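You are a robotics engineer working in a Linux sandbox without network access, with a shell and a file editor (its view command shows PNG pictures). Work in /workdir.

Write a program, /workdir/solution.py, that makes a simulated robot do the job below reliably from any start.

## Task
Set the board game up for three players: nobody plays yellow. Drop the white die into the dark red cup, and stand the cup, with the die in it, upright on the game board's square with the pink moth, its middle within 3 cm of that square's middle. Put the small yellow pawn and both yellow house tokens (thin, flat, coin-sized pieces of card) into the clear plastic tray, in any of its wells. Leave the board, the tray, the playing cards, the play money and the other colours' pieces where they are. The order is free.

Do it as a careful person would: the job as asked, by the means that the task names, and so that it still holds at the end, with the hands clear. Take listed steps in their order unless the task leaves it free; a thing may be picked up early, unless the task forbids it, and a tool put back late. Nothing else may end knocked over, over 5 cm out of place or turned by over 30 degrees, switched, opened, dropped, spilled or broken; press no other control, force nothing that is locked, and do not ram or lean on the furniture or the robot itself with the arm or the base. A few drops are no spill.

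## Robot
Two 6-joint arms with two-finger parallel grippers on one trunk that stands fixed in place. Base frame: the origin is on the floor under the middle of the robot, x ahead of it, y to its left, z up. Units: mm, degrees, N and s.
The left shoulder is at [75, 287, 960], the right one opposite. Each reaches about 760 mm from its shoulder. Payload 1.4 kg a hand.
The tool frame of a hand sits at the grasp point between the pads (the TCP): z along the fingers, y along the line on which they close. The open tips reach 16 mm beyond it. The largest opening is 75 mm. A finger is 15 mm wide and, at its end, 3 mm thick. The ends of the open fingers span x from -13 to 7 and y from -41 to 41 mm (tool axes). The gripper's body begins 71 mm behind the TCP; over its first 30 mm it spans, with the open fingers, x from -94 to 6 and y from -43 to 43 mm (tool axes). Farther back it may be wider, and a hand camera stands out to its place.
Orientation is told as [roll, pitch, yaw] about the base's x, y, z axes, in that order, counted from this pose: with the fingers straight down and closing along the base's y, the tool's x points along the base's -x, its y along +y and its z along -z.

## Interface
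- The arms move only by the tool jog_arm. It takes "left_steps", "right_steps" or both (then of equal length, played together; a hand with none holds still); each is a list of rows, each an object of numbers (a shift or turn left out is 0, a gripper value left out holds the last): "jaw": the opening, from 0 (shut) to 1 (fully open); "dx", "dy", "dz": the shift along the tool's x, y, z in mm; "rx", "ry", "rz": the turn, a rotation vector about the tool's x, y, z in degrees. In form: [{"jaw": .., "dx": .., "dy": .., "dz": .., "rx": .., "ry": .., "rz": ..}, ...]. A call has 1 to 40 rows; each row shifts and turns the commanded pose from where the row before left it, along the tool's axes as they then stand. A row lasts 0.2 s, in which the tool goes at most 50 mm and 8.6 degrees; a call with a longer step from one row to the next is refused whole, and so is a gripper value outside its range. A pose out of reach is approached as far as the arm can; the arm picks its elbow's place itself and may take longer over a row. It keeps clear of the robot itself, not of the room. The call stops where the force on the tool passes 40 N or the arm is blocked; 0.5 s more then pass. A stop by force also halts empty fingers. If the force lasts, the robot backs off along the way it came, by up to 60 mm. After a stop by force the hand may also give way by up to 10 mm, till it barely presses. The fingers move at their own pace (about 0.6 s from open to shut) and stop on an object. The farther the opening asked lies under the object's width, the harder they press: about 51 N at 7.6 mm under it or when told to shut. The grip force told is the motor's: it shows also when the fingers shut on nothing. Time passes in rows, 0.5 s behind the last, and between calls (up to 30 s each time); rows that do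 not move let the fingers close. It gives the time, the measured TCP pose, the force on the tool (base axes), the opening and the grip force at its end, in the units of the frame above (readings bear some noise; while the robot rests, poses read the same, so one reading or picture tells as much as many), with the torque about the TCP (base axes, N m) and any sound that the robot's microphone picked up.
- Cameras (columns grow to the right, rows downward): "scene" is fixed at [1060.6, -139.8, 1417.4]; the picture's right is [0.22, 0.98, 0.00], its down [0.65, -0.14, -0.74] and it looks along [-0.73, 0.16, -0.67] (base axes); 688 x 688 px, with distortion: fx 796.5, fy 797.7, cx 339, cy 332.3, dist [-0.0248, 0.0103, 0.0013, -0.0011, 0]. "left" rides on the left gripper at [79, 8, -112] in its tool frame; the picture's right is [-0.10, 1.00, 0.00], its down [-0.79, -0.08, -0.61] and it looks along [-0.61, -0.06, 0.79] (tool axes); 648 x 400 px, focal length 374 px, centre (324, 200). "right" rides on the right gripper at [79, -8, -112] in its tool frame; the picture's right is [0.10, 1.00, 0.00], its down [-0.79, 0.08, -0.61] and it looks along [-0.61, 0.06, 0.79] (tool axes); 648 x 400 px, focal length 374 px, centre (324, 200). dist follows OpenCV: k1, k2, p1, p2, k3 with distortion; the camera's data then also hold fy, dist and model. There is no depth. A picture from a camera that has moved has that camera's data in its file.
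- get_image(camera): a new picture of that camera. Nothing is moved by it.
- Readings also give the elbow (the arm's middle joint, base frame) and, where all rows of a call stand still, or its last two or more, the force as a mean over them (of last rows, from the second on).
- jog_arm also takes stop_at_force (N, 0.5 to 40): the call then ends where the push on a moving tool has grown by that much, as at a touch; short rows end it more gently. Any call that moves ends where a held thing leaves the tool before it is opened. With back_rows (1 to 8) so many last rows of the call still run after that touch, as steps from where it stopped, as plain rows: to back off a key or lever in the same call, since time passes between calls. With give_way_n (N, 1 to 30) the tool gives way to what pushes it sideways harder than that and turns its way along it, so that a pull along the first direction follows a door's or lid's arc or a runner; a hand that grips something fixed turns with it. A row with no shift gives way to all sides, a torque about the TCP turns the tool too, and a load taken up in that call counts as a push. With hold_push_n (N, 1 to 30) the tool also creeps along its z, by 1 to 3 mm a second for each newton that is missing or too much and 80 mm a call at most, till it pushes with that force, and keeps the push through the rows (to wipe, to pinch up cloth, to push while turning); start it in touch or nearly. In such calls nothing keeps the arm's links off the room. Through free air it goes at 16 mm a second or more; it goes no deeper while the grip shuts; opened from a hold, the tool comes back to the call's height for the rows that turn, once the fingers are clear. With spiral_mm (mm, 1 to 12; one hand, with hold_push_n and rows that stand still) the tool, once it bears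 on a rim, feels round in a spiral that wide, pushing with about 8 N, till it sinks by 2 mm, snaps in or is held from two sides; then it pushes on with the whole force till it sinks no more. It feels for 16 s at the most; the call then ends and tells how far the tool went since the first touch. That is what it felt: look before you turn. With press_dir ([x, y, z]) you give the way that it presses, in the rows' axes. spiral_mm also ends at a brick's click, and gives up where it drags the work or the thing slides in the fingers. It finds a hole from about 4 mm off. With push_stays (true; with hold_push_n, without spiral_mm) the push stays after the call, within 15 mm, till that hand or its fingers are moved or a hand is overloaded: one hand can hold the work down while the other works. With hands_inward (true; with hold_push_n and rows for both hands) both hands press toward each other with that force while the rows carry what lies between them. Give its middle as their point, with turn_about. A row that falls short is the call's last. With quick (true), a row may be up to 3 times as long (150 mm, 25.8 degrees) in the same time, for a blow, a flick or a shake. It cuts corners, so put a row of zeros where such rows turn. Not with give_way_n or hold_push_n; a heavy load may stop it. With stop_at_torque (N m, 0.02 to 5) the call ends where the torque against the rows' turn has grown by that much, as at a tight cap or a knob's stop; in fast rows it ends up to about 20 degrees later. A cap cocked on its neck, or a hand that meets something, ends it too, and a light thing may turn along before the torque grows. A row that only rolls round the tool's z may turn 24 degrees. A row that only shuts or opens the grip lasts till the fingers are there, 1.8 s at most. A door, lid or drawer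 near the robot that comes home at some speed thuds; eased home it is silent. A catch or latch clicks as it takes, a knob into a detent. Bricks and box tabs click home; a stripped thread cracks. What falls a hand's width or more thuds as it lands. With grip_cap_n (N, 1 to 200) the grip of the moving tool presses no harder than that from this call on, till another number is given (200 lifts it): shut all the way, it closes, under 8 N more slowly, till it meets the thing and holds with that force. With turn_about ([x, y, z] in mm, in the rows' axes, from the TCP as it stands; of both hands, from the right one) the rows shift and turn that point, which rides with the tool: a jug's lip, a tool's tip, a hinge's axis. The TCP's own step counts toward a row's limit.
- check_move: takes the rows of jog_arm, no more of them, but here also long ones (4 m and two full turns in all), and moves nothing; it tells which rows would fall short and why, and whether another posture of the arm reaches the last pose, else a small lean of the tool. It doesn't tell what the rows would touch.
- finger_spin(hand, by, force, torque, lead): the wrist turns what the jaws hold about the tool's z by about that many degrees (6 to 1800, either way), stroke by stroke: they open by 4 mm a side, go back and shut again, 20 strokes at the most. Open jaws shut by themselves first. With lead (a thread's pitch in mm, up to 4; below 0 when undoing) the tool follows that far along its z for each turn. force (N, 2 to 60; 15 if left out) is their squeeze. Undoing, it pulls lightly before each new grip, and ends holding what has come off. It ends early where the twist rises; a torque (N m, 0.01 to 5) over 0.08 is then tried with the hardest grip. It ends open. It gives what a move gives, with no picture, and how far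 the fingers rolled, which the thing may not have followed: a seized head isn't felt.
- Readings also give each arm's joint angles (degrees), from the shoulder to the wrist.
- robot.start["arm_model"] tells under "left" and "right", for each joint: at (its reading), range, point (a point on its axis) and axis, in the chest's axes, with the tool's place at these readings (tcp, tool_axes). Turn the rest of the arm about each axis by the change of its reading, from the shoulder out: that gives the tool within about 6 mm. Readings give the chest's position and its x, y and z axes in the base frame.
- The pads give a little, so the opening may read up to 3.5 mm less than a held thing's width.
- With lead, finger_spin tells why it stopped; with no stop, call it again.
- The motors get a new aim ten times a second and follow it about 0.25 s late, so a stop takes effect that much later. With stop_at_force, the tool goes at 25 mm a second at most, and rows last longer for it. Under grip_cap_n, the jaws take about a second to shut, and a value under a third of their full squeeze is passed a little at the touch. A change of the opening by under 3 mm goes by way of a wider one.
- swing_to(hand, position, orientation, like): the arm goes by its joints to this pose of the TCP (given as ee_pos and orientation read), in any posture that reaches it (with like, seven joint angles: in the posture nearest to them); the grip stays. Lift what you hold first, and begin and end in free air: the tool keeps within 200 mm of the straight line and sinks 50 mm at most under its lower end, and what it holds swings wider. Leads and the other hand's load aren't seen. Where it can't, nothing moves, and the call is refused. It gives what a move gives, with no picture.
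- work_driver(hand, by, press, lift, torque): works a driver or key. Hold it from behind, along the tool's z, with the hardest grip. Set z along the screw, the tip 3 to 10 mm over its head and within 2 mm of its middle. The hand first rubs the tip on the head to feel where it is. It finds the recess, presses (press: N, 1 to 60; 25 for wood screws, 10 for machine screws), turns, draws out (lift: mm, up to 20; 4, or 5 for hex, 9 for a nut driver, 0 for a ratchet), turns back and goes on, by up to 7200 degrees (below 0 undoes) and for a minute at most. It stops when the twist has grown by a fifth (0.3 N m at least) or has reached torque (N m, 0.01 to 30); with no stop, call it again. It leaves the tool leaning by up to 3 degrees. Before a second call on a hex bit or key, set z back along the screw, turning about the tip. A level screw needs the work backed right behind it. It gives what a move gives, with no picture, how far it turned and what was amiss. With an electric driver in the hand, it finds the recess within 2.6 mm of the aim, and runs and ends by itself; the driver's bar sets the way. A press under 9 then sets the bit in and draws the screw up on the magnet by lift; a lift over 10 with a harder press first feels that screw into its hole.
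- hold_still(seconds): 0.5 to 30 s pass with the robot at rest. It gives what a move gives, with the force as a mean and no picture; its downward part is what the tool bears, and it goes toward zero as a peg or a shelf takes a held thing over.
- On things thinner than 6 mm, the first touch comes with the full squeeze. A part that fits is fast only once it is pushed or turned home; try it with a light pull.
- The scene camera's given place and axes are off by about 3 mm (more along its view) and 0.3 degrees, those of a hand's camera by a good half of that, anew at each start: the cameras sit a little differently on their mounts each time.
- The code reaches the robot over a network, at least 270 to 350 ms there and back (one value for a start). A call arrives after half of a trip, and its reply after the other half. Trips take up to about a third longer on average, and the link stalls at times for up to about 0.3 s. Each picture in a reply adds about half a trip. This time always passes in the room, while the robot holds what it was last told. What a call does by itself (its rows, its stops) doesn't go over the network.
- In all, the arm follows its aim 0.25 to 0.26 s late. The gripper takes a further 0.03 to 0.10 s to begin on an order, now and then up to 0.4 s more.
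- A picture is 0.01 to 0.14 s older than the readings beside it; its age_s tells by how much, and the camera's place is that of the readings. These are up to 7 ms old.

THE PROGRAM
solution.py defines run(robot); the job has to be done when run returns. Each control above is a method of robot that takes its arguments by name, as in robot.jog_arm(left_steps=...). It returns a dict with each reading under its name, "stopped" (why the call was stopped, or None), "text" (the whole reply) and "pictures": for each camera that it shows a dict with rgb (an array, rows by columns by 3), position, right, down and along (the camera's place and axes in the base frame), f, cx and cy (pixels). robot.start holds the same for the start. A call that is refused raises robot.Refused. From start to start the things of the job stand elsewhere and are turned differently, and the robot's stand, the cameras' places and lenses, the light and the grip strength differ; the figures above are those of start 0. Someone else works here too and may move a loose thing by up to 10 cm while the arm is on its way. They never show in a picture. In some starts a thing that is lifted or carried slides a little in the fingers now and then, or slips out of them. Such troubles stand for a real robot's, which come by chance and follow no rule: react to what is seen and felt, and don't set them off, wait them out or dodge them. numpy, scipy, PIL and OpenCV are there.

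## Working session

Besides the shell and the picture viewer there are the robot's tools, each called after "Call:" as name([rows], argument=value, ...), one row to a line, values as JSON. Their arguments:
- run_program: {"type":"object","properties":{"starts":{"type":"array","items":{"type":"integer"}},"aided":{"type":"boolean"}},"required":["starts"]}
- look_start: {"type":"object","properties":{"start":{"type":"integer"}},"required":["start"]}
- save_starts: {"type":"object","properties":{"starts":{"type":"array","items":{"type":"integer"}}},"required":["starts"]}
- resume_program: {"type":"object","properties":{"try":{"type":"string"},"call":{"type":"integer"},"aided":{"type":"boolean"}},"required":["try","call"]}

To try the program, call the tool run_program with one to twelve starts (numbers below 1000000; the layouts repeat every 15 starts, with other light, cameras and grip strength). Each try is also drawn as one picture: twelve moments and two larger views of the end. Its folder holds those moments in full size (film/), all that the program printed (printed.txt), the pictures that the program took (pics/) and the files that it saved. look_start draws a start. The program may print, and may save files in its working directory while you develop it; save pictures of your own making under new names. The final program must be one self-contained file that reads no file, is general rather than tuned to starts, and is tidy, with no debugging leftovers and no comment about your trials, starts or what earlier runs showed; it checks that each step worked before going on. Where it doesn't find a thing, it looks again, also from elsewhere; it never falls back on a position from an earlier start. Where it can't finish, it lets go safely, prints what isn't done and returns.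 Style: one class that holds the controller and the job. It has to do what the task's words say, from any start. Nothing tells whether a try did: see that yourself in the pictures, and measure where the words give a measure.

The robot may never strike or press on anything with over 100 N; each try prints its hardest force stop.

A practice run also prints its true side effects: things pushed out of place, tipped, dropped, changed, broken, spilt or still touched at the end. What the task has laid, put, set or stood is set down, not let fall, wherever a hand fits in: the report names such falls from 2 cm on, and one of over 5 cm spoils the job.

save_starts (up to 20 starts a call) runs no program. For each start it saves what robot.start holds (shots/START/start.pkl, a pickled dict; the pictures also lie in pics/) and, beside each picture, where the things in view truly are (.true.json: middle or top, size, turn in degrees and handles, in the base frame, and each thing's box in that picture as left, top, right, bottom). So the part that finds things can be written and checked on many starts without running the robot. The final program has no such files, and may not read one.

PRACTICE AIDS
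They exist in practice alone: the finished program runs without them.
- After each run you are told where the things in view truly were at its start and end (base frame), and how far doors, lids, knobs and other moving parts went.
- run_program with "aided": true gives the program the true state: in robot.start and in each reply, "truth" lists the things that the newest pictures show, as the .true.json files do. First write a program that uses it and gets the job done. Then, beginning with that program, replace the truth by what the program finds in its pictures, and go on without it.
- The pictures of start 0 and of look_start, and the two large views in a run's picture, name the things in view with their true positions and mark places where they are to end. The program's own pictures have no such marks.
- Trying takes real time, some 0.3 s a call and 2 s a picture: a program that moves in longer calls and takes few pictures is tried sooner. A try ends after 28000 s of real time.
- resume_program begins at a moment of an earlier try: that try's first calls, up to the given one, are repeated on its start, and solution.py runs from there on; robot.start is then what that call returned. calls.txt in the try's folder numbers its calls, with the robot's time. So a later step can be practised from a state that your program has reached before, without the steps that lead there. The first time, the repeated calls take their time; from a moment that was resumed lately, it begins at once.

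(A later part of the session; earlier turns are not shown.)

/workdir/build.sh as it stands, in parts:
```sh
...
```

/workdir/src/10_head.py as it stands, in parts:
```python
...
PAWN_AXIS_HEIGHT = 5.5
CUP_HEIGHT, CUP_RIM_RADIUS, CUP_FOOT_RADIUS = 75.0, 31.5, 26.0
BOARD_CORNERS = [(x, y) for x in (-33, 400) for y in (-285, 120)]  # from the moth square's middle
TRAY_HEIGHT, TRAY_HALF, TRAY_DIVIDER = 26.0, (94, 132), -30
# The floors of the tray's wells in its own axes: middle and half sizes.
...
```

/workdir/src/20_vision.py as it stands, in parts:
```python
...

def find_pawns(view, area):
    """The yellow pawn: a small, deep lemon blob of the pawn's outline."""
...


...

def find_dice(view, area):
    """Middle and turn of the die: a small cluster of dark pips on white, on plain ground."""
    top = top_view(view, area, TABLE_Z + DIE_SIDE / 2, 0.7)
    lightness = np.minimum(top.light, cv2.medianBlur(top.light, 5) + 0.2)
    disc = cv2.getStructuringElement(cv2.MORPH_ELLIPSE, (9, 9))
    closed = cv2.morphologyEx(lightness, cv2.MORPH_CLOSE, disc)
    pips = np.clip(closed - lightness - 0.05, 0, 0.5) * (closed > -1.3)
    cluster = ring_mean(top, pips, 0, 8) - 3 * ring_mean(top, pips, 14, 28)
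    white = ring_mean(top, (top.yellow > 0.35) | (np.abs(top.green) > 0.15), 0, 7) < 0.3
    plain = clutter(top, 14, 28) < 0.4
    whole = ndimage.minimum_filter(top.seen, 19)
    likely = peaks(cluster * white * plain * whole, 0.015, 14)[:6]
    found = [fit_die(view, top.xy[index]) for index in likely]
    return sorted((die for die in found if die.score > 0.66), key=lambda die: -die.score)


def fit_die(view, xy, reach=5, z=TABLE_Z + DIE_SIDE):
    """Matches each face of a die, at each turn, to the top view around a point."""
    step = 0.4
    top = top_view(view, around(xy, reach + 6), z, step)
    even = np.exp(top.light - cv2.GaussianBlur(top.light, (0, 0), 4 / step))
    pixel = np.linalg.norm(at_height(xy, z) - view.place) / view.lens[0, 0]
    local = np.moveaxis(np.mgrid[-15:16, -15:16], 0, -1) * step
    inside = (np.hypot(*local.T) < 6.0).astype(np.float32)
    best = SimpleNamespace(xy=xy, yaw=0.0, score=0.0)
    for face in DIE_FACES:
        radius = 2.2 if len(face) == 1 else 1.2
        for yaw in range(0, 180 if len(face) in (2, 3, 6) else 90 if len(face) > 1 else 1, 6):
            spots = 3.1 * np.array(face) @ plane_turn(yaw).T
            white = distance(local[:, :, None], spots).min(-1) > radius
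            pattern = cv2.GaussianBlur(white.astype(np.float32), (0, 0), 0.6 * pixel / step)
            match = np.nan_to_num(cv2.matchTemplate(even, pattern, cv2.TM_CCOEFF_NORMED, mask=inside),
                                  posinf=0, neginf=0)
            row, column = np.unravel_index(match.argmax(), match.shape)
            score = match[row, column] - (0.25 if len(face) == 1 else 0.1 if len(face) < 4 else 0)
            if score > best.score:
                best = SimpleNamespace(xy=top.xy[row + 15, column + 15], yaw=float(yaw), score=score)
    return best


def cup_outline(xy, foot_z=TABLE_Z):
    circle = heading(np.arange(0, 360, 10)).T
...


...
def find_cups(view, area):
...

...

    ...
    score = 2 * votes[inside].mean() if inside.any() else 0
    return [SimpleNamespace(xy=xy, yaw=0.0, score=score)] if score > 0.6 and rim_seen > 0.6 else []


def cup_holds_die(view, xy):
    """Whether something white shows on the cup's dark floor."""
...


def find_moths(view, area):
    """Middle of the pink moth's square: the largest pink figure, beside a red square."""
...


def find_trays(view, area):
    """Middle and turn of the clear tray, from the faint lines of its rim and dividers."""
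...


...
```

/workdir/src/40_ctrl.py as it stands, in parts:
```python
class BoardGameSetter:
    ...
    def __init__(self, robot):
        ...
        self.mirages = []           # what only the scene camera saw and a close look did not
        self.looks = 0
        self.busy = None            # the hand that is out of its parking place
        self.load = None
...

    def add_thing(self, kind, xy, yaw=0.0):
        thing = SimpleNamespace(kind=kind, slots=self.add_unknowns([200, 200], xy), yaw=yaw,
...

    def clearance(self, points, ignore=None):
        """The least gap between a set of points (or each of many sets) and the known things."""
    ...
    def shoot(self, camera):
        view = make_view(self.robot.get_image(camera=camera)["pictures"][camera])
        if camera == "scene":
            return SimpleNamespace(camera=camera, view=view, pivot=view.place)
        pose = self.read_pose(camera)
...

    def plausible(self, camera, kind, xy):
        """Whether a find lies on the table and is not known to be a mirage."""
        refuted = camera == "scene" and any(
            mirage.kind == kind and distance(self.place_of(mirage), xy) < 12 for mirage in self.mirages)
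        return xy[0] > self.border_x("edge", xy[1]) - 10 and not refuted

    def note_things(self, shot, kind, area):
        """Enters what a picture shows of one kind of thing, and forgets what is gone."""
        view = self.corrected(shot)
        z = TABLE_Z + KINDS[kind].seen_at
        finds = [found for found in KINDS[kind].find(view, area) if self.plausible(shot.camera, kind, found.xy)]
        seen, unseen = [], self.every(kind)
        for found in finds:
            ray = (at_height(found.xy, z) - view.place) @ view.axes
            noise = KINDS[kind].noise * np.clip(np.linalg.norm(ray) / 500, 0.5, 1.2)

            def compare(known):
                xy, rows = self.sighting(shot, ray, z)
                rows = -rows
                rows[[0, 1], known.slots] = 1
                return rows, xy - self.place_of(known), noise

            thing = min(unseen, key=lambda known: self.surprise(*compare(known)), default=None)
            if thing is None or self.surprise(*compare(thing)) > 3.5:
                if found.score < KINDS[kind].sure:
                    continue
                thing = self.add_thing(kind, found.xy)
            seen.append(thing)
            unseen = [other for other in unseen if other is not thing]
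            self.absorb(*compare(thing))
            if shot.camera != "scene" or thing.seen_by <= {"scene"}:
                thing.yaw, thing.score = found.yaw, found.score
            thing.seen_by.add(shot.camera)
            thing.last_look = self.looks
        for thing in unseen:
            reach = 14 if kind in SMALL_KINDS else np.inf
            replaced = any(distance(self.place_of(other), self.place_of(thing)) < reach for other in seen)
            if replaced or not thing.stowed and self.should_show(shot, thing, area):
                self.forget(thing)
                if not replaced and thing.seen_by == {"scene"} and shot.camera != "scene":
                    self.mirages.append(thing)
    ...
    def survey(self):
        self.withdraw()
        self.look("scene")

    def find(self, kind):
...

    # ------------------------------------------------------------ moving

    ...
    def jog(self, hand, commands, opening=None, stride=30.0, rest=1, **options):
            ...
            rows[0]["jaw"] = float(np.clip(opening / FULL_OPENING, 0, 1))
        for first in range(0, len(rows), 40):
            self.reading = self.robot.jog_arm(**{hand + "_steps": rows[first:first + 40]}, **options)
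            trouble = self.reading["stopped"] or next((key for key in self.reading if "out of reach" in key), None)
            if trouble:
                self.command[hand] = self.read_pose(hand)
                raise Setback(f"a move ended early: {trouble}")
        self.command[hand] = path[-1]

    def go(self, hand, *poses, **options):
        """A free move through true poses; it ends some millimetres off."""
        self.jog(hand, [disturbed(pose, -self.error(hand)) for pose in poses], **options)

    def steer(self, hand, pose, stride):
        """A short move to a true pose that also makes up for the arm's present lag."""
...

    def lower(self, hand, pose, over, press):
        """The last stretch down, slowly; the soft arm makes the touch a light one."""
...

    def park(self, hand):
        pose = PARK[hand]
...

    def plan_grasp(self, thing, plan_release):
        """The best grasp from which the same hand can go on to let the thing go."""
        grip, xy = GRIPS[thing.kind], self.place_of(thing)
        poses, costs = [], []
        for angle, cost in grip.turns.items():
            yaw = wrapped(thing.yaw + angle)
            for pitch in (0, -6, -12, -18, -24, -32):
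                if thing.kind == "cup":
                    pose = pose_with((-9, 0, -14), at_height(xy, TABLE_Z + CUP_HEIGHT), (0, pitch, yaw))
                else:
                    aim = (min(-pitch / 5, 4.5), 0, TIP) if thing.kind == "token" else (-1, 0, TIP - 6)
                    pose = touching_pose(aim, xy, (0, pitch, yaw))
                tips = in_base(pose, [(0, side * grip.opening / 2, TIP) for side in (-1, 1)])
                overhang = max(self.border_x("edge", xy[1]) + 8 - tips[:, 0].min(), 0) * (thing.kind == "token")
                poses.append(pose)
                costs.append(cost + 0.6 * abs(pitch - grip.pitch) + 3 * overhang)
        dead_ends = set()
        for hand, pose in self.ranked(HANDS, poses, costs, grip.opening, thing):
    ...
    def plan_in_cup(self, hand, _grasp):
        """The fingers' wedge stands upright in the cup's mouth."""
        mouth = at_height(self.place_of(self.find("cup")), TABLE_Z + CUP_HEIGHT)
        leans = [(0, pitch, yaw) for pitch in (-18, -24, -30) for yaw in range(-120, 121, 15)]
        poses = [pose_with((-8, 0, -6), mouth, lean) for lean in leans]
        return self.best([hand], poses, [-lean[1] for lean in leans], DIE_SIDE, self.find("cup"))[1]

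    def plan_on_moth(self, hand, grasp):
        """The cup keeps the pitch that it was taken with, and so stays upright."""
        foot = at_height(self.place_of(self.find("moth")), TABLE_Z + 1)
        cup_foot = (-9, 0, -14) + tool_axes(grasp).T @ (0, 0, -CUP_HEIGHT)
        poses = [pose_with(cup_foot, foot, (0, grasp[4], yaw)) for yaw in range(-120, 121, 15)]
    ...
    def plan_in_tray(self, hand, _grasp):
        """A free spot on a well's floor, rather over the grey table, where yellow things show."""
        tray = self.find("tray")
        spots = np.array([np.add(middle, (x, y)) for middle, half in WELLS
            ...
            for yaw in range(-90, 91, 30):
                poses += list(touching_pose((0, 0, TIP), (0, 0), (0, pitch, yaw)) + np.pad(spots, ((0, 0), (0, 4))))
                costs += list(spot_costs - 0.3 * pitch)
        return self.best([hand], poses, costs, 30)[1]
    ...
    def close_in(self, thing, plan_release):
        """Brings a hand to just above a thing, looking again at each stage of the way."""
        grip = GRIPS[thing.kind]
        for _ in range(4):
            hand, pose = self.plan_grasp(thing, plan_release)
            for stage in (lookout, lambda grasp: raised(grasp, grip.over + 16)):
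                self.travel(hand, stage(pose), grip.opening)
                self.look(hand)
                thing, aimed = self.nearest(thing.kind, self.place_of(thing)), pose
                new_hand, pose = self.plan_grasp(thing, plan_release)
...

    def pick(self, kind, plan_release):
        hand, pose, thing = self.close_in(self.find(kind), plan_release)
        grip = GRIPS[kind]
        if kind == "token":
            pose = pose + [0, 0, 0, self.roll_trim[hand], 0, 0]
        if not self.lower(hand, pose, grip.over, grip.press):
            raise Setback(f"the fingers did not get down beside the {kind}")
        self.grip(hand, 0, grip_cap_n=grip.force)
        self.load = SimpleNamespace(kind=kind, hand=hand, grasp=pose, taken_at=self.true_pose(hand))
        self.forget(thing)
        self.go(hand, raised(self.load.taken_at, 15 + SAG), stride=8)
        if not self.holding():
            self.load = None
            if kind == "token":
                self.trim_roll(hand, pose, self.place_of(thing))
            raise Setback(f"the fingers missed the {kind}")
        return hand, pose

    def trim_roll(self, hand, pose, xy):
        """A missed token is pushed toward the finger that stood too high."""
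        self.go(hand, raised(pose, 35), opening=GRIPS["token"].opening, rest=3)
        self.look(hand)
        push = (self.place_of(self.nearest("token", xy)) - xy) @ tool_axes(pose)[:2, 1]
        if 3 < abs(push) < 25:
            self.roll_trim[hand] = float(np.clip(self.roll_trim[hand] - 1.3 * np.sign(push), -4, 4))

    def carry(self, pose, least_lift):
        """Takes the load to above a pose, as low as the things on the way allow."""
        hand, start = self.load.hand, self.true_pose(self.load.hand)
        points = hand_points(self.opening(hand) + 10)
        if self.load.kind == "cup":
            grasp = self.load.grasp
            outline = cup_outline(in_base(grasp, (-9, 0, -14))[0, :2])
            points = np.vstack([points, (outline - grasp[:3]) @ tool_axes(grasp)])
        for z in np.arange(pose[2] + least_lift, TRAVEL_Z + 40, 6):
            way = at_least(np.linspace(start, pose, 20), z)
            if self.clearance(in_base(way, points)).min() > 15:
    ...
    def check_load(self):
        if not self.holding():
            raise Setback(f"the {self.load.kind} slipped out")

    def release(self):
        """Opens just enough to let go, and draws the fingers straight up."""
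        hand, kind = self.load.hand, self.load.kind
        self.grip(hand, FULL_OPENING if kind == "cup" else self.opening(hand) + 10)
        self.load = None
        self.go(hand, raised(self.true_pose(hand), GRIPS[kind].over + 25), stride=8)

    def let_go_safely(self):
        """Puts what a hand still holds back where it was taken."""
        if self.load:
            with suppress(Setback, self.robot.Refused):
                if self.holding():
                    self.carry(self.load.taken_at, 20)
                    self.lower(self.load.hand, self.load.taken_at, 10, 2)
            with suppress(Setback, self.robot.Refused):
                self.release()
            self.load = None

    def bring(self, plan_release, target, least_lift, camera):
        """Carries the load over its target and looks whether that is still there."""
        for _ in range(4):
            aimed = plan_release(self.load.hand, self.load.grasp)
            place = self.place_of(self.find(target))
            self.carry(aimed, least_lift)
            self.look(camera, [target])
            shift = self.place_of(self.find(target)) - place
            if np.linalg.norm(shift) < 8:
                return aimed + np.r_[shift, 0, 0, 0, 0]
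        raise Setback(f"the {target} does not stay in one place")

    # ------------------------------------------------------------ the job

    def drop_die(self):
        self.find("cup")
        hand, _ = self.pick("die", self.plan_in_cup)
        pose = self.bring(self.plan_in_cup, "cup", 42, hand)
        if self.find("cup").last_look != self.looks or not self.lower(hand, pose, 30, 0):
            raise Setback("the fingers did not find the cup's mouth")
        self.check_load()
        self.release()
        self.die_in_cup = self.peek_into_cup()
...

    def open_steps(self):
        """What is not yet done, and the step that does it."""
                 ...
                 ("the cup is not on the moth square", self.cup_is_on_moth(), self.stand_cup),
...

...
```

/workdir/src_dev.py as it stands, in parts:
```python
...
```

```bash
cd /workdir && python3 -c "import cv2; print(cv2.__version__, cv2.SIFT_create)" && python3 - <<'E'
v=open('src/20_vision.py').read()
a=v.index('def find_dice'); b=v.index('def cup_outline')
v=v[:a]+'''def find_dice(view, area):
    """Middle and turn of the die: a small cluster of dark pips on white, on plain ground."""
    top = top_view(view, area, TABLE_Z + DIE_SIDE / 2, 0.7)
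    lightness = np.minimum(top.light, cv2.medianBlur(top.light, 5) + 0.2)
    disc = cv2.getStructuringElement(cv2.MORPH_ELLIPSE, (9, 9))
    closed = cv2.morphologyEx(lightness, cv2.MORPH_CLOSE, disc)
    pips = np.clip(closed - lightness - 0.05, 0, 0.5) * (closed > -1.6)
    cluster = ring_mean(top, pips, 0, 8) - 3 * ring_mean(top, pips, 14, 28)
    white = ring_mean(top, (top.yellow > 0.35) | (np.abs(top.green) > 0.15), 0, 7) < 0.35
    plain = clutter(top, 14, 28) < 0.4
    whole = ndimage.minimum_filter(top.seen, 19)
    likely = peaks(cluster * white * plain * whole, 0.012, 14)[:8]
    found = [fit_die(view, top.xy[index], 6, TABLE_Z + DIE_SIDE) for index in likely]
    return sorted((die for die in found if die.score > 0.62 and die.depth > 0.3), key=lambda die: -die.score)


def fit_die(view, xy, reach, z):
    """Matches each face of a die, at each turn, around a point; depth is how dark the pips are."""
    step = 0.4
    local = np.moveaxis(np.mgrid[-15:16, -15:16], 0, -1) * step
    inside = np.hypot(*local.T) < 6.0
    slopes = np.linalg.qr(np.column_stack([np.ones(inside.sum()), local[inside]]))[0]
    blur = 0.6 * np.linalg.norm(at_height(xy, z) - view.place) / view.lens[0, 0] / step
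    faces = [(face, yaw) for face in DIE_FACES for yaw in range(0, 180 if len(face) in (2, 3, 6) else 90, 5)]
    patterns = []
    for face, yaw in faces:
        spots = 3.1 * np.array(face) @ plane_turn(yaw).T
        white = distance(local[:, :, None], spots).min(-1) > (2.2 if len(face) == 1 else 1.25)
        patterns.append(cv2.GaussianBlur(white.astype(np.float32), (0, 0), blur)[inside])
    top = top_view(view, around(xy, reach + 6), z, step)
    windows = np.lib.stride_tricks.sliding_window_view(np.exp(top.light), inside.shape)[..., inside]
    windows = windows / windows.mean(-1, keepdims=True)
    windows, patterns = (rows - rows @ slopes @ slopes.T for rows in (windows, np.array(patterns)))
    sizes = np.linalg.norm(patterns, axis=1)
    along = windows @ patterns.T / sizes
    handicap = [0.25 if len(face) == 1 else 0.1 if len(face) < 4 else 0 for face, _ in faces]
    scores = along / (np.linalg.norm(windows, axis=-1, keepdims=True) + 1e-3) - handicap
    row, column, which = np.unravel_index(scores.argmax(), scores.shape)
    return SimpleNamespace(xy=top.xy[row + 15, column + 15], yaw=float(faces[which][1]),
                           score=scores.max(), depth=along[row, column, which] / sizes[which])


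'''+v[b:]
a=v.index('def cup_holds_die'); b=v.index('def find_moths')
v=v[:a]+v[b:]
v=v.replace("if score > 0.6 and rim_seen > 0.6","if score > 0.45 and rim_seen > 0.6")
v=v.replace('''def find_pawns(view, area):''','''def find_upended_tokens(view, area):
    """Yellowish slivers on the bare grey table, as a token shows that stands on its edge."""
    top = top_view(view, area, TABLE_Z + TOKEN_RADIUS, 0.7)
    plain = (clutter(top, 22, 30) < 0.15) & (ring_mean(top, top.on_stripe, 0, 20) < 0.01)
    return [SimpleNamespace(xy=top.xy[blob].mean(0), yaw=0.0, score=1.0)
            for blob, index in blobs(top, ndimage.binary_closing(top.yellow > 0.22, np.ones((3, 3))))
            if plain[index] and 14 < np.hypot(*np.ptp(top.xy[blob], axis=0)) < 50]


def find_pawns(view, area):''')
v=v.replace('''def find_trays(view, area):''','''def board_marks(view, moth):
    """Places and descriptions of the distinct spots on and around the board."""
    top = top_view(view, around(moth + np.mean(BOARD_CORNERS, 0), 300), TABLE_Z + 1, 1.0)
    grey = np.clip(200 + 80 * top.light, 0, 255).astype(np.uint8)
    points, looks = cv2.SIFT_create().detectAndCompute(grey, ndimage.minimum_filter(top.seen, 9).astype(np.uint8))
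    places = np.array([top.xy[0, 0] + point.pt[::-1] for point in points]).reshape(-1, 2)
    return SimpleNamespace(moth=moth, places=places, looks=looks)


def follow_moth(view, before):
    """Where the moth's square is while it is covered, from how the board's print has moved."""
    now = board_marks(view, before.moth)
    if min(len(now.places), len(before.places)) < 15:
        return []
    offsets = before.places - before.moth
    on_board = ((offsets > np.min(BOARD_CORNERS, 0)) & (offsets < np.max(BOARD_CORNERS, 0))).all(1)
    pairs = [first for first, second in cv2.BFMatcher().knnMatch(before.looks, now.looks, k=2)
             if first.distance < 0.75 * second.distance and on_board[first.queryIdx]]
    if len(pairs) < 15:
        return []
    motion, agree = cv2.estimateAffinePartial2D(offsets[[pair.queryIdx for pair in pairs]],
                                                now.places[[pair.trainIdx for pair in pairs]])
    return [SimpleNamespace(xy=motion[:, 2], yaw=0.0, score=1.0)] if agree.sum() >= 15 else []


def find_trays(view, area):''')
open('src/20_vision.py','w').write(v)
s=open('src/10_head.py').read()
s=s.replace("TRAY_HEIGHT, TRAY_HALF, TRAY_DIVIDER = 26.0, (94, 132), -30","TRAY_HEIGHT, TRAY_FLOOR, TRAY_HALF, TRAY_DIVIDER = 26.0, 3.5, (94, 132), -30")
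s=s.replace("CUP_HEIGHT, CUP_RIM_RADIUS, CUP_FOOT_RADIUS = 75.0, 31.5, 26.0","CUP_HEIGHT, CUP_FLOOR, CUP_RIM_RADIUS, CUP_FOOT_RADIUS = 75.0, 3.0, 31.5, 26.0")
open('src/10_head.py','w').write(s)
E
cat > src/30_kinds.py <<'E'


# ---------------------------------------------------------------- the kinds of things

def kind_of_thing(find, sure, seen_at, noise, half, radius, top):
    """A kind's finder, the score that an unexpected find needs, the height at which it is seen,
    how well it is located from half a metre away, and its room: a rounded box up to its top."""
    return SimpleNamespace(find=find, sure=sure, seen_at=seen_at, noise=noise, half=half, radius=radius, top=top)


def grip_of_thing(opening, force, widths, pitch, over, holds):
    """The opening to come down with, the squeeze, the openings that mean that it is held, the
    best pitch, the height at which the tips clear it, and the ways to hold it: the hand's turn
    against the thing, the point along the thing's x, and a cost."""
    return SimpleNamespace(opening=opening, force=force, widths=widths, pitch=pitch, over=over, holds=holds)


UPENDED = "upended token"
KINDS = {
    "cup": kind_of_thing(find_cups, 0.6, CUP_HEIGHT / 2, 3.5, (0, 0), CUP_RIM_RADIUS, CUP_HEIGHT),
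    "moth": kind_of_thing(find_moths, 0.35, 1.0, 3.0, (0, 0), 20.0, -np.inf),
    "tray": kind_of_thing(find_trays, 0.55, TRAY_HEIGHT, 3.0, TRAY_HALF, 0.0, TRAY_HEIGHT),
    "token": kind_of_thing(find_tokens, 0.42, 1.0, 0.8, (0, 0), TOKEN_RADIUS, 1.0),
    "pawn": kind_of_thing(find_pawns, 0.7, PAWN_AXIS_HEIGHT, 1.5, (8, 0), 6.5, 13.0),
    "die": kind_of_thing(find_dice, 0.76, DIE_SIDE, 1.2, (5, 5), 2.0, DIE_SIDE),
    UPENDED: kind_of_thing(find_upended_tokens, 0.0, TOKEN_RADIUS, 4.0, (0, 0), TOKEN_RADIUS, 2 * TOKEN_RADIUS),
}
LARGE_KINDS = ("cup", "moth", "tray")
FOR_THE_TRAY = {"token": 2, "pawn": 1}
BORDER_NOISE = {"stripe": 0.7, "edge": 1.2}

ALL_ROUND = [(angle, 0, 0) for angle in range(0, 360, 15)]
GRIPS = {
    "token": grip_of_thing(38, 10, (-np.inf, 23), 0, 13, ALL_ROUND),
    UPENDED: grip_of_thing(46, 10, (-np.inf, 23), 0, 26, ALL_ROUND),
    # End to end, or across the rim of its foot: squeezed on its cone, the pawn shoots out.
    "pawn": grip_of_thing(42, 10, (8, 29), 0, 17, [(90, 0, 0), (270, 0, 0), (0, -11, 6), (180, -11, 6)]),
    "die": grip_of_thing(34, 15, (8, 20), -8, 17, ALL_ROUND[::6]),
    "cup": grip_of_thing(FULL_OPENING, 20, (50, 67), -18, 36, ALL_ROUND),
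}
HELD_RIM = (-9.0, 0.0, -14.0)           # the middle of the held cup's rim in tool axes
E
python3 - <<'E'
s=open('/workdir/src/40_ctrl.py').read()
def rep(a,b,cnt=1):
    global s
    assert a in s,a
    s=s.replace(a,b)
def between(a,b,new):
    global s
    i=s.index(a); j=s.index(b,i); s=s[:i]+new+s[j:]
rep("        self.looks = 0\n","        self.board = None           # the board's print as the scene camera last saw it with the moth\n        self.looks = 0\n")
between('    def add_thing','    def clearance','''    def add_thing(self, kind, xy):
        thing = SimpleNamespace(kind=kind, slots=self.add_unknowns([200, 200], xy), yaw=0.0,
                                score=0.0, seen_by=set(), last_look=0)
        self.things.append(thing)
        return thing

    def forget(self, thing):
        """Forgets a thing; a tray that has moved has taken its contents along."""
        self.things = [other for other in self.things if other is not thing and not (
            other.kind in FOR_THE_TRAY and thing.kind == "tray" and self.inside(thing, self.place_of(other)))]

    def unsettle(self, thing, spread):
        self.covariance[thing.slots, thing.slots] += spread ** 2

    def place_of(self, thing):
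        return self.state[thing.slots]

    def border_x(self, kind, y):
        offset, slope = self.state[self.borders[kind]]
        return offset + slope * y

    def every(self, *kinds):
        return [thing for thing in self.things if thing.kind in kinds]

    def inside(self, tray, xy, margin=0):
        return (np.abs((xy - self.place_of(tray)) @ plane_turn(tray.yaw)) - margin < TRAY_HALF).all()

    def in_tray(self, xy, margin=0):
        return any(self.inside(tray, xy, margin) for tray in self.every("tray"))

    def is_stowed(self, thing):
        return thing.kind in FOR_THE_TRAY and self.in_tray(self.place_of(thing))

    def all_stowed(self, kind):
        return sum(map(self.is_stowed, self.every(kind))) >= FOR_THE_TRAY.get(kind, np.inf)

    def loose(self, kind):
        """The known things of a kind, but for those that are already in the tray."""
        things = [thing for thing in self.every(kind) if not self.is_stowed(thing)]
        return things or (self.every(UPENDED) if kind == "token" else [])

    def known(self, kind, near=None):
        """The likeliest loose thing of a kind, or the one nearest to a place."""
        if not self.loose(kind):
            raise Setback(f"no {kind} is in sight")
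        if near is None:
            return max(self.loose(kind), key=lambda thing: (len(thing.seen_by), thing.score))
        return min(self.loose(kind), key=lambda thing: distance(self.place_of(thing), near))

''')
rep('''        view = make_view(self.robot.get_image(camera=camera)["pictures"][camera])
''','''        view = make_view(self.robot.get_image(camera=camera)["pictures"][camera])
        self.looks += 1
''')
between('    def plausible','    # ------------------------------------------------------------ moving','''    def plausible(self, camera, kind, xy):
        """Whether a find lies on the table and is neither a known mirage nor something else."""
        others = [mirage for mirage in self.mirages if camera == "scene" and mirage.kind == kind]
        if kind == UPENDED:
            others += self.every(*FOR_THE_TRAY)
            if self.in_tray(xy, 10):
                return False
        return xy[0] > self.border_x("edge", xy[1]) - 10 and all(
            distance(self.place_of(other), xy) > (25 if kind == UPENDED else 12) for other in others)

    def finds(self, shot, kind, area):
        view = self.corrected(shot)
        found = KINDS[kind].find(view, area)
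        if kind == "moth" and shot.camera == "scene":
            if found:
                self.board = board_marks(view, found[0].xy)
            elif self.board:
                found = follow_moth(view, self.board)
        return view, [find for find in found if self.plausible(shot.camera, kind, find.xy)]

    def note_things(self, shot, kind, area):
        """Enters what a picture shows of one kind of thing, and forgets what is gone."""
        view, finds = self.finds(shot, kind, area)
        seen, unseen = [], self.every(kind)
        for thing in unseen:
            self.unsettle(thing, 0.3)
        for found in finds:
            z = TABLE_Z + KINDS[kind].seen_at
            ray = (at_height(found.xy, z) - view.place) @ view.axes
            z += TRAY_FLOOR * (kind in FOR_THE_TRAY and self.in_tray(found.xy))
            noise = KINDS[kind].noise * np.clip(np.linalg.norm(ray) / 500, 0.5, 1.2)

            def compare(known):
                xy, rows = self.sighting(shot, ray, z)
                rows = -rows
                rows[[0, 1], known.slots] = 1
                return rows, xy - self.place_of(known), noise

            thing = min(unseen, key=lambda known: self.surprise(*compare(known)), default=None)
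            if thing is None or self.surprise(*compare(thing)) > 3.5:
                if found.score < KINDS[kind].sure:
                    continue
                thing = self.add_thing(kind, found.xy)
            seen.append(thing)
            unseen = [other for other in unseen if other is not thing]
            self.absorb(*compare(thing))
            if shot.camera != "scene" or thing.seen_by <= {"scene"} or kind == "tray":
                thing.yaw, thing.score = found.yaw, found.score
            thing.seen_by.add(shot.camera)
            thing.last_look = self.looks
        for thing in unseen:
            if any(kind in LARGE_KINDS or distance(self.place_of(other), self.place_of(thing)) < 14 for other in seen):
                self.forget(thing)
            elif self.should_show(shot, thing):
                self.forget(thing)
                if thing.seen_by == {"scene"} and shot.camera != "scene":
                    self.mirages.append(thing)

    def should_show(self, shot, thing):
        """Whether a picture would show a thing to be picked if that were still in its place."""
        xy = self.place_of(thing)
        if shot.camera == "scene":
            fair = not self.busy and "scene" in thing.seen_by
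        else:
            fair = not self.load and distance(xy, shot.pivot) < 90
        patch = top_view(self.corrected(shot), around(xy, 16), TABLE_Z + KINDS[thing.kind].seen_at, 2.0)
        return fair and thing.kind in GRIPS and not self.is_stowed(thing) and patch.seen.all()

    def look(self, camera, kinds=None):
        """Takes a picture and enters what it shows; the hands leave the tray to the scene camera."""
        shot = self.shoot(camera)
        self.note_borders(shot)
        shot.view.stripe_x = self.border_x("stripe", 0)
        area = WORK_AREA if camera == "scene" else around(shot.pivot, 220)
        for kind in kinds or [kind for kind in KINDS if camera == "scene" or kind != "tray"]:
            self.note_things(shot, kind, area)
            for thing in self.every(kind):
                if kind == "cup":
                    hide(self.corrected(shot), cup_outline(self.place_of(thing)))
                elif kind == "moth" and camera == "scene":
                    hide(self.corrected(shot), at_height(self.place_of(thing) + BOARD_CORNERS, TABLE_Z))

    def search(self, kind):
        """Unless a thing of a kind is known, the hands look for it along the table."""
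        for x, pitch in ((0, 0), (70, -18)):
            for y in (10, 190, -170, 370, -330, 500):
                if self.loose(kind) or self.all_stowed(kind):
                    return
                hand = "left" if y > 0 else "right"
                self.travel(hand, np.array([self.border_x("edge", y) + x, y, SEARCH_Z, 0, pitch, 0]), FULL_OPENING)
                self.look(hand, ["tray"] if kind == "tray" else None)

''')
between('        for first in range(0, len(rows), 40):','    def go(','''        for first in range(0, len(rows), 40):
            before = self.opening(hand)
            self.reading = self.robot.jog_arm(**{hand + "_steps": rows[first:first + 40]}, **options)
            trouble = self.reading["stopped"] or next((key for key in self.reading if "out of reach" in key), None)
            if trouble:
                self.command[hand] = self.read_pose(hand)
                if self.load and self.load.is_token and self.opening(hand) < before - 3:
                    # A token that tips up between the fingers is still held, now by its faces.
                    return self.jog(hand, commands[-1:], opening, stride, rest, **options)
                raise Setback(f"a move ended early: {trouble}")
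        self.command[hand] = path[-1]

''')
between('    def lower(','    def park(','''    def lag(self, hand):
        """How far a hand stands above its command; the soft arm presses with a third of a N per mm."""
        return self.read_pose(hand)[2] - self.command[hand][2]

    def lower(self, hand, pose, over):
        """The last stretch down, slowly; tells whether the hand got there."""
        self.steer(hand, raised(pose, over), stride=6)
        for _ in range(4):
            self.steer(hand, pose, stride=5)
            if self.true_pose(hand)[2] < pose[2] + 3 or self.lag(hand) > 14:
                break
        return self.true_pose(hand)[2] < pose[2] + 7

    def touch_down(self, hand):
        """Sinks in small steps until the hand no longer follows."""
        for _ in range(5):
            height = self.read_pose(hand)[2]
            self.jog(hand, [raised(self.command[hand], -5)], stride=5)
            if height - self.read_pose(hand)[2] < 2.2 and self.lag(hand) > 10:
                return

''')
between('    def plan_grasp','        dead_ends = set()','''    def plan_grasp(self, thing, plan_release):
        """The best grasp from which the same hand can go on to let the thing go."""
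        grip = GRIPS[thing.kind]
        poses, costs = [], []
        for angle, along, cost in grip.holds:
            xy, yaw = self.place_of(thing) + along * heading(thing.yaw), wrapped(thing.yaw + angle)
            for pitch in (0, -6, -12, -18, -24, -32):
                if thing.kind == "cup":
                    pose = pose_with(HELD_RIM, at_height(xy, TABLE_Z + CUP_HEIGHT), (0, pitch, yaw))
                else:
                    aim = (min(-pitch / 5, 4.5), 0, TIP) if thing.kind == "token" else (-1, 0, TIP - 5)
                    pose = touching_pose(aim, xy, (0, pitch, yaw))
                tips = in_base(pose, [(0, side * grip.opening / 2, TIP) for side in (-1, 1)])
                overhang = max(self.border_x("edge", xy[1]) + 8 - tips[:, 0].min(), 0)
                poses.append(pose)
                costs.append(cost + 0.6 * abs(pitch - grip.pitch) + overhang * (3 if thing.kind == "token" else 0.3))
''')
rep('self.find("cup")), TABLE_Z + CUP_HEIGHT)','self.known("cup")), TABLE_Z + CUP_HEIGHT)')
rep('DIE_SIDE, self.find("cup"))[1]','DIE_SIDE, self.known("cup"))[1]')
rep('self.place_of(self.find("moth"))','self.place_of(self.known("moth"))')
rep('cup_foot = (-9, 0, -14) +','cup_foot = HELD_RIM +')
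rep('tray = self.find("tray")','tray = self.known("tray")')
rep('''                poses += list(touching_pose((0, 0, TIP), (0, 0), (0, pitch, yaw)) + np.pad(spots, ((0, 0), (0, 4))))
''','''                on_floor = raised(touching_pose((0, 0, TIP), (0, 0), (0, pitch, yaw)), TRAY_FLOOR)
                poses += list(on_floor + np.pad(spots, ((0, 0), (0, 4))))
''')
rep('''                thing, aimed = self.nearest(thing.kind, self.place_of(thing)), pose''','''                thing, aimed = self.known(thing.kind, self.place_of(thing)), pose''')
rep('''        grip = GRIPS[thing.kind]
        for _ in range(4):
            hand, pose = self.plan_grasp(thing, plan_release)
            for stage in (lookout, lambda grasp: raised(grasp, grip.over + 16)):
                self.travel(hand, stage(pose), grip.opening)''','''        for _ in range(4):
            hand, pose = self.plan_grasp(thing, plan_release)
            for close in (False, True):
                grip = GRIPS[thing.kind]
                self.travel(hand, raised(pose, grip.over + 16) if close else lookout(pose), grip.opening)''')
between('    def pick(','    def carry(','''    def pick(self, kind, plan_release):
        hand, pose, thing = self.close_in(self.known(kind), plan_release)
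        grip = GRIPS[thing.kind]
        if kind == "token":
            pose = pose + [0, 0, 0, self.roll_trim[hand], 0, 0]
        self.unsettle(thing, 10)
        if not self.lower(hand, pose, grip.over):
            raise Setback(f"the fingers did not get down beside the {kind}")
        if kind != "cup":
            self.touch_down(hand)
        self.grip(hand, 0, grip_cap_n=grip.force)
        self.load = SimpleNamespace(kind=kind, is_token=kind == "token", hand=hand, grasp=pose,
                                    taken_at=self.true_pose(hand))
        self.forget(thing)
        self.go(hand, raised(self.load.taken_at, 15 + SAG), stride=8)
        self.check_load()
        if self.load.is_token and self.opening(hand) < 16:
            self.check_token_left(self.place_of(thing))

    def check_token_left(self, xy):
        """A token held by its faces does not show in the opening, so the hand looks at the table.

        One that was missed has been pushed toward the finger that stood too high.
        """
        hand, pose = self.load.hand, self.load.grasp
        self.go(hand, raised(pose, 45), stride=10)
        self.look(hand)
        for token in self.every("token"):
            push = (self.place_of(token) - xy) @ tool_axes(pose)[:2, 1]
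            if token.last_look == self.looks and distance(self.place_of(token), xy) < 22:
                if abs(push) > 3:
                    self.roll_trim[hand] = np.clip(self.roll_trim[hand] - 1.3 * np.sign(push), -4, 4)
                self.load = None
                raise Setback("the fingers missed the token")

''')
rep('in_base(grasp, (-9, 0, -14))','in_base(grasp, HELD_RIM)')
rep('''raise Setback(f"the {self.load.kind} slipped out")''','''raise Setback(f"the {self.load.kind} is not in the fingers")''')
between('    def release(','    def open_steps','''    def release(self):
        """Opens just enough to let go, and draws the fingers straight up."""
        load, self.load = self.load, None
        if load.is_token and self.opening(load.hand) < 16:
            # Let go at a lean, a token held by its faces does not stay on its edge.
            self.steer(load.hand, self.true_pose(load.hand) + [0, 0, 2, 20, 0, 0], stride=10)
        self.grip(load.hand, FULL_OPENING if load.kind == "cup" else self.opening(load.hand) + 10)
        self.go(load.hand, raised(self.true_pose(load.hand), GRIPS[load.kind].over + 30), stride=8)

    def let_go_safely(self):
        """Puts what a hand still holds back where it was taken."""
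        if self.load:
            with suppress(Setback, self.robot.Refused):
                if self.holding():
                    self.carry(self.load.taken_at, 20)
                    self.lower(self.load.hand, self.load.taken_at, 10)
            with suppress(Setback, self.robot.Refused):
                self.release()

    def bring(self, plan_release, kind, least_lift, cameras):
        """Carries the load over its target, and on if that turns out to have moved."""
        for _ in range(4):
            aimed = plan_release(self.load.hand, self.load.grasp)
            place = self.place_of(self.known(kind))
            self.carry(aimed, least_lift)
            for camera in cameras:
                self.look(camera, [kind])
                if self.known(kind).last_look == self.looks:
                    break
            shift = self.place_of(self.known(kind)) - place
            if np.linalg.norm(shift) < 8:
                return aimed + np.r_[shift, 0, 0, 0, 0]
        raise Setback(f"the {kind} does not stay in one place")

    # ------------------------------------------------------------ the job

    def drop_die(self):
        self.search("cup")
        self.search("die")
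        if self.loose("die"):
            self.pick("die", self.plan_in_cup)
            hand = self.load.hand
            pose = self.bring(self.plan_in_cup, "cup", 42, [hand, "scene"])
            if self.known("cup").last_look != self.looks or not self.lower(hand, pose, 30):
                raise Setback("the fingers did not find the cup's mouth")
            self.check_load()
            self.release()
            self.unsettle(self.known("cup"), 5)
        self.die_in_cup = self.peek_into_cup()
        if not self.die_in_cup:
            raise Setback("the die does not show in the cup")

    def peek_into_cup(self):
        """Looks down into the cup, from a second side too if the die does not show."""
        xy = self.place_of(self.known("cup"))
        sight = np.add(CAMERA, 250 * turn([0, -18, 0])[:, 2])
        leans = [(0, pitch, yaw) for pitch in (8, 4, 0) for yaw in range(-120, 121, 15)]
        poses = [pose_with(sight, at_height(xy, TABLE_Z), lean) for lean in leans]
        yaws = []
        for hand, pose in self.ranked(HANDS, poses, [-lean[1] for lean in leans], FULL_OPENING):
            if len(yaws) < 2 and all(abs(pose[5] - yaw) >= 60 for yaw in yaws):
                yaws.append(pose[5])
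                self.travel(hand, pose, FULL_OPENING)
                die = fit_die(self.corrected(self.shoot(hand)), xy, 20, TABLE_Z + CUP_FLOOR + DIE_SIDE)
                print('  PEEK',die)
                if die.score > 0.6:
                    return True
        return False

    def stand_cup(self):
        self.search("moth")
        self.search("cup")
        self.pick("cup", self.plan_on_moth)
        pose = self.bring(self.plan_on_moth, "moth", 18, ["scene"])
        self.lower(self.load.hand, raised(pose, self.load.taken_at[2] - self.load.grasp[2]), 8)
        self.touch_down(self.load.hand)
        self.check_load()
        self.release()

    def stow(self, kind):
        self.search("tray")
        self.search(kind)
        if self.all_stowed(kind):
            return
        self.pick(kind, self.plan_in_tray)
        hand = self.load.hand
        pose = self.bring(self.plan_in_tray, "tray", 40, ["scene"])
        if not self.lower(hand, pose, 14):
            raise Setback("the fingers did not get down to the tray's floor")
        self.check_load()
        self.release()
        self.look(hand)

    def cup_is_on_moth(self):
        return any(distance(self.place_of(cup), self.place_of(moth)) < 18
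                   for cup in self.every("cup") for moth in self.every("moth"))

''')
between('''                 ("the yellow pawn is''','        return {lack','''                 ("a yellow token is not in the tray", self.all_stowed("token"), partial(self.stow, "token")),
                 ("the yellow pawn is not in the tray", self.all_stowed("pawn"), partial(self.stow, "pawn"))]
''')
rep('''            self.survey()
''','''            self.withdraw()
            self.look("scene")
''')
open('/workdir/src/40_ctrl.py','w').write(s)
d=open('/workdir/src_dev.py').read()
d=d.replace('''    def lower(s,hand,pose,over,press):
        r=BoardGameSetter.lower(s,hand,pose,over,press);''','''    def touch_down(s,hand):
        z=s.true_pose(hand); BoardGameSetter.touch_down(s,hand); print('  touch',(s.true_pose(hand)-z),'lag',round(s.lag(hand),1))
    def lower(s,hand,pose,over):
        r=BoardGameSetter.lower(s,hand,pose,over);''').replace("_NAMES[t.kind]","_NAMES.get(t.kind,'yellow house token')").replace("g=s.robot.get_image(camera=camera); s.n+=1","g=s.robot.get_image(camera=camera); s.n+=1")
d=d.replace('''print(f'[pic {s.n} {camera} t={s.reading["clock"]}]', '' if camera=='scene' else (s.true_pose(camera), s.error(camera)))''','''print(f'[{s.n} {camera} t={s.reading["clock"]}]', '' if camera=='scene' else s.true_pose(camera).round(0))''')
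d=d.replace('''    s=Dbg(robot)
    try: s.set_up()
    finally: pickle.dump(s.log,open('log.pkl','wb'))''','''    import contextlib
    s=Dbg(robot); out=open('dev.txt','w')
    try:
        with contextlib.redirect_stdout(out): s.set_up()
    finally:
        out.close(); pickle.dump(s.log,open('log.pkl','wb'))
        print(''.join(l for l in open('dev.txt') if l.startswith(('Setback','Not done','The game'))))''')
open('/workdir/src_dev.py','w').write(d)
E
cd /workdir; sh build.sh; sed -i 's/kind in SMALL_KINDS/kind not in LARGE_KINDS/' t4.py; sed -i "s/v.place=c.t; v.axes=c.R/v.place=c.t; v.axes=c.R; v.stripe_x=629.5+o[0]/" t1.py;  python3 t4.py die,cup 007_start0; python3 t1.py pawn,die | cut -c1-200; python3 - <<'E'
from lg import *
L=load('007_start0')
print(fit_die(view_of(L[7]),np.array([422,-140.]),20,756))
b=board_marks(view_of(L[9]),np.array([539,-224.]))
for i in (12,13,22,32): print(follow_moth(view_of(L[i]),b))
for i in (22,23,28,33,35,36):
    v=view_of(L[i]); v.stripe_x=629; print(i+1,[f.xy for f in find_upended_tokens(v,WORK_AREA)])
E
```

```text
4.12.0 <built-in function SIFT_create>
007_start0 die 1s: 0.82/0 FALSE[481.  61.]0.69 |2r: 0.83/-5 FALSE[ 590. -129.]0.68 |3r: 0.82/0 |4s: 0.81/0 FALSE[ 493. -234.]0.70 FALSE[476.  60.]0.69 |5r: 0.90/0 |6r: 0.88/0 FALSE[375.  80.]0.64 |7r: FALSE[ 505. -261.]0.74 FALSE[ 461. -221.]0.64 |8r: MISS FALSE[ 370. -184.]0.64 |9l: MISS FALSE[ 380. -105.]0.69 |10s: MISS FALSE[ 491. -236.]0.70 FALSE[473.  58.]0.69 FALSE[ 379. -359.]0.67 |11r: FALSE[ 420. -223.]0.66 |12r: FALSE[ 440. -311.]0.65 FALSE[ 539. -343.]0.65 |13s: FALSE[ 436. -252.]0.79 FALSE[ 406. -187.]0.67 FALSE[ 420. -304.]0.66 FALSE[ 480. -198.]0.63 |14s: FALSE[ 379. -359.]0.68 |15l: FALSE[370.  83.]0.70 |16s: FALSE[473.  58.]0.70 FALSE[ 379. -360.]0.67 |19s: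 FALSE[ 379. -360.]0.68 |20s: FALSE[ 378. -360.]0.68 |21l: FALSE[434.  20.]0.71 |22l: FALSE[432.  22.]0.68 |23s: FALSE[474.  59.]0.70 FALSE[ 378. -359.]0.68 FALSE[404. 159.]0.66 |26s: FALSE[377. 150.]0.73 FALSE[468. 133.]0.72 FALSE[416. 270.]0.68 FALSE[581. 131.]0.68 |27s: FALSE[386. 230.]0.74 FALSE[468. 133.]0.71 FALSE[580. 131.]0.67 FALSE[443. 218.]0.66 FALSE[404. 159.]0.65 |29s: FALSE[468. 133.]0.72 FALSE[ 378. -359.]0.69 FALSE[596. 132.]0.69 FALSE[404. 159.]0.66 FALSE[528. 255.]0.63 |30s: FALSE[467. 134.]0.72 FALSE[608. 310.]0.70 FALSE[593. 132.]0.69 FALSE[ 377. -359.]0.67 FALSE[404. 160.]0.66 FALSE[528. 255.]0.63 |33s: FALSE[458. 256.]0.81 FALSE[394. 255.]0.71 FALSE[427. 284.]0.67 FALSE[406. 166.]0.67 FALSE[525. 243.]0.64 FALSE[604. 135.]0.64 |35s: FALSE[464. 134.]0.72 FALSE[599. 132.]0.70 FALSE[ 377. -360.]0.68 FALSE[405. 166.]0.67 FALSE[528. 254.]0.63 |37s: FALSE[593. 132.]0.71 FALSE[ 369. -357.]0.68 FALSE[405. 166.]0.66 FALSE[528. 254.]0.63 |38s: FALSE[593. 132.]0.71 FALSE[ 376. -360.]0.68 FALSE[406. 166.]0.67 FALSE[528. 254.]0.63 |39s: FALSE[599. 132.]0.71 FALSE[405. 166.]0.66 FALSE[528. 254.]0.63 |40s: FALSE[599. 132.]0.70 FALSE[ 377. -360.]0.68 FALSE[405. 166.]0.66 FALSE[528. 254.]0.64 |41s: FALSE[593. 132.]0.71 FALSE[ 372. -358.]0.69 FALSE[405. 166.]0.66 FALSE[528. 254.]0.64 FALSE[623. 231.]0.62 |42s: FALSE[595. 132.]0.70 FALSE[ 376. -360.]0.67 FALSE[405. 166.]0.67 FALSE[528. 254.]0.64
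007_start0 cup 1s: 0.85 |4s: 0.85 |7r: 0.65 |8r: MISS |9l: MISS FALSE[ 436. -160.]0.85 |10s: 0.85 |11r: 0.66 |12r: 0.64 |13s: 0.64 |14s: 0.91 |16s: 0.91 |19s: 0.91 |20s: 0.91 |23s: 0.92 |26s: 0.91 |27s: 0.91 |29s: 0.91 |30s: 0.92 |33s: 0.92 |35s: 0.92 |37s: 0.92 |38s: 0.91 |39s: 0.92 |40s: 0.92 |41s: 0.92 |42s: 0.92
0 | pawn [-0.4  1. ] 179 s0.79 | die COUNT [-0.5  0.3] 0 s0.84 [154.7 -92.3] -35 s0.76 [  36.5 -207. ] 10 s0.70 [241.4 -91.8] -25 s0.69 [281.2 -91.9] -20 s0.68 [  82.1 -286.8] 15 s0.66
1 | pawn [0.4 0.1] 179 s0.80 | die COUNT [ 0.7 -0.2] 2 s0.87 [ 277.6 -128.6] 12 s0.80 [  30.8 -231.4] -28 s0.75 [-164.1 -425.8] 12 s0.74 [  49.2 -371.9] -13 s0.71 [  86.1 -323.3] -28 s0.69
2 | pawn [0.1 0.4] 180 s0.77 | die COUNT [ 320.2 -114.4] -4 s0.80 [ 140.6 -279.5] 41 s0.78 [ -97.6 -405.2] -4 s0.78 [ 124.  -399.5] 41 s0.77 [ 122.6 -309. ] 31 s0.75 [  66.5 -217.3] 41 s0.74 [ 413.9 -
3 | pawn [-0.5  1.1] 177 s0.79 | die COUNT [-0.7  0.7] 1 s0.87 [  51.8 -194. ] 26 s0.80 [305.8 -91.1] -19 s0.79 [265.6 -91. ] -14 s0.79 [161.1  80.2] -24 s0.73 [ 4.4 72.7] 36 s0.64 [ 290.3 -318.8] 36 
4 | pawn [-0.2  1.2] 179 s0.79 | die COUNT [-0.4  0.6] -3 s0.83 [-113.6 -446.4] -28 s0.80 [ 158.3 -317.7] 42 s0.78 [ 144.9 -430.6] 22 s0.72 [ 139.  -347.6] 42 s0.71 [-74.5  18.1] 2 s0.70 [35.8  9.2] -
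5 | pawn [0.  0.8] 179 s0.77 | die COUNT [ 441.3 -194.1] 25 s0.75 [ 153.8 -285.9] -20 s0.73 [-2.9 -7.2] -45 s0.70 [ 308.6 -199. ] -20 s0.65 [444.1 -98.7] 30 s0.63
6 | pawn [-0.2  1.4] 180 s0.82 | die COUNT [-0.1  0.8] -1 s0.88 [-147.4  489.4] 9 s0.75 [-88.5 411.4] 9 s0.72 [ -88.5 -319.4] 4 s0.69 [ -88.6 -300.1] 9 s0.69 [-146.6 -276. ] 34 s0.69
7 | pawn [-0.5  1.5] 179 s0.78 | die COUNT [-0.5  0.6] -1 s0.87 [ 101.  -331.1] -41 s0.74 [-54.4 310.5] -21 s0.69 [  83.5 -361.1] -41 s0.67 [-27.6 -14.4] -16 s0.65 [-122.5 -299. ] 14 s0.64
8 | pawn [0.5 0.6] 178 s0.83 | die COUNT [0.7 0.4] -3 s0.84 [ -32.1 -237.4] -28 s0.77 [341.1 -70.7] 7 s0.77 [  97.7 -186.9] -38 s0.76 [  40.4 -178.1] -33 s0.72 [ 296.6 -178.9] -38 s0.63
9 | pawn [-0.3  1.5] 179 s0.80 | die COUNT [-0.6  0.7] -2 s0.89 [ 312.8 -100.7] -32 s0.74 [ -45.7 -194. ] -37 s0.71 [ 139.8 -263.4] 43 s0.67 [10.9 64. ] 13 s0.67 [ 113.5 -295.7] 8 s0.66 [ 1.3 51.1] 28
10 | pawn [0.7 0.9] 179 s0.81 | die COUNT [-140.1 -283.4] 38 s0.76 [ 129.6 -242.4] -2 s0.76 [  66.2 -192.8] -2 s0.75 [0.6 1.2] 3 s0.72 [ 187.2 -107.7] -2 s0.72 [  -2.2 -186.8] 28 s0.66
11 | pawn [-0.2  1.2] 179 s0.77 | die COUNT [298.2 -40.8] -1 s0.78 [170.2 154.1] -11 s0.75 [-0.6  0.5] -1 s0.74 [339.7 -40.5] 4 s0.73 [432.8 -49.2] -41 s0.71 [  94.2 -155.1] 44 s0.71 [ 37.9 121.8] -36
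12 | pawn [0.1 1.1] 179 s0.79 | die COUNT [-0.1  0.6] -1 s0.88 [ 111.6 -228.1] 19 s0.74 [  47.1 -178.1] 19 s0.72 [  92.9 -258. ] 19 s0.69 [291.4 -62.7] -26 s0.66 [49.4 49.1] -21 s0.63
13 | pawn [0.6 1.1] 178 s0.82 | die COUNT [0.4 1.4] 2 s0.84 [341.  -75.4] -23 s0.74 [ 148. -352.] 2 s0.72 [ 427.8 -188.2] -23 s0.71 [  88.6 -178.2] 22 s0.71 [ 142.  -270.4] 22 s0.64
14 | pawn [-0.1  2.3] -180 s0.82 | die COUNT [-0.2  1.9] -1 s0.87 [ -70.6 -224.2] -41 s0.74 [192.9 162.7] -31 s0.72 [ 63.  248.8] -21 s0.66 [ -69.5 -178.1] -31 s0.64
{'pawn': 0.72, 'die': 1.16}
namespace(xy=array([ 427.2, -141.2]), yaw=30.0, score=np.float64(0.5629264936197278), depth=np.float64(0.29836771910650906))
[namespace(xy=array([ 539.07, -223.99]), yaw=0.0, score=1.0)]
[namespace(xy=array([ 538.99, -224.05]), yaw=0.0, score=1.0)]
[namespace(xy=array([ 538.76, -223.92]), yaw=0.0, score=1.0)]
[namespace(xy=array([ 538.22, -224.52]), yaw=0.0, score=1.0)]
23 [array([406.17, 163.24]), array([434.45,  20.31]), array([433.46, 111.92])]
24 [array([405.63, 165.15]), array([424.04, 120.93]), array([429.61,  26.3 ])]
29 [array([405.96, 163.32]), array([434.31,  20.43]), array([515.98, 252.74])]
34 [array([513.47, 207.57]), array([405.45, 165.16])]
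36 [array([405.37, 162.66]), array([505.29, 253.39])]
37 [array([405.8 , 163.12]), array([514.91, 203.23]), array([515.68, 252.6 ])]
```

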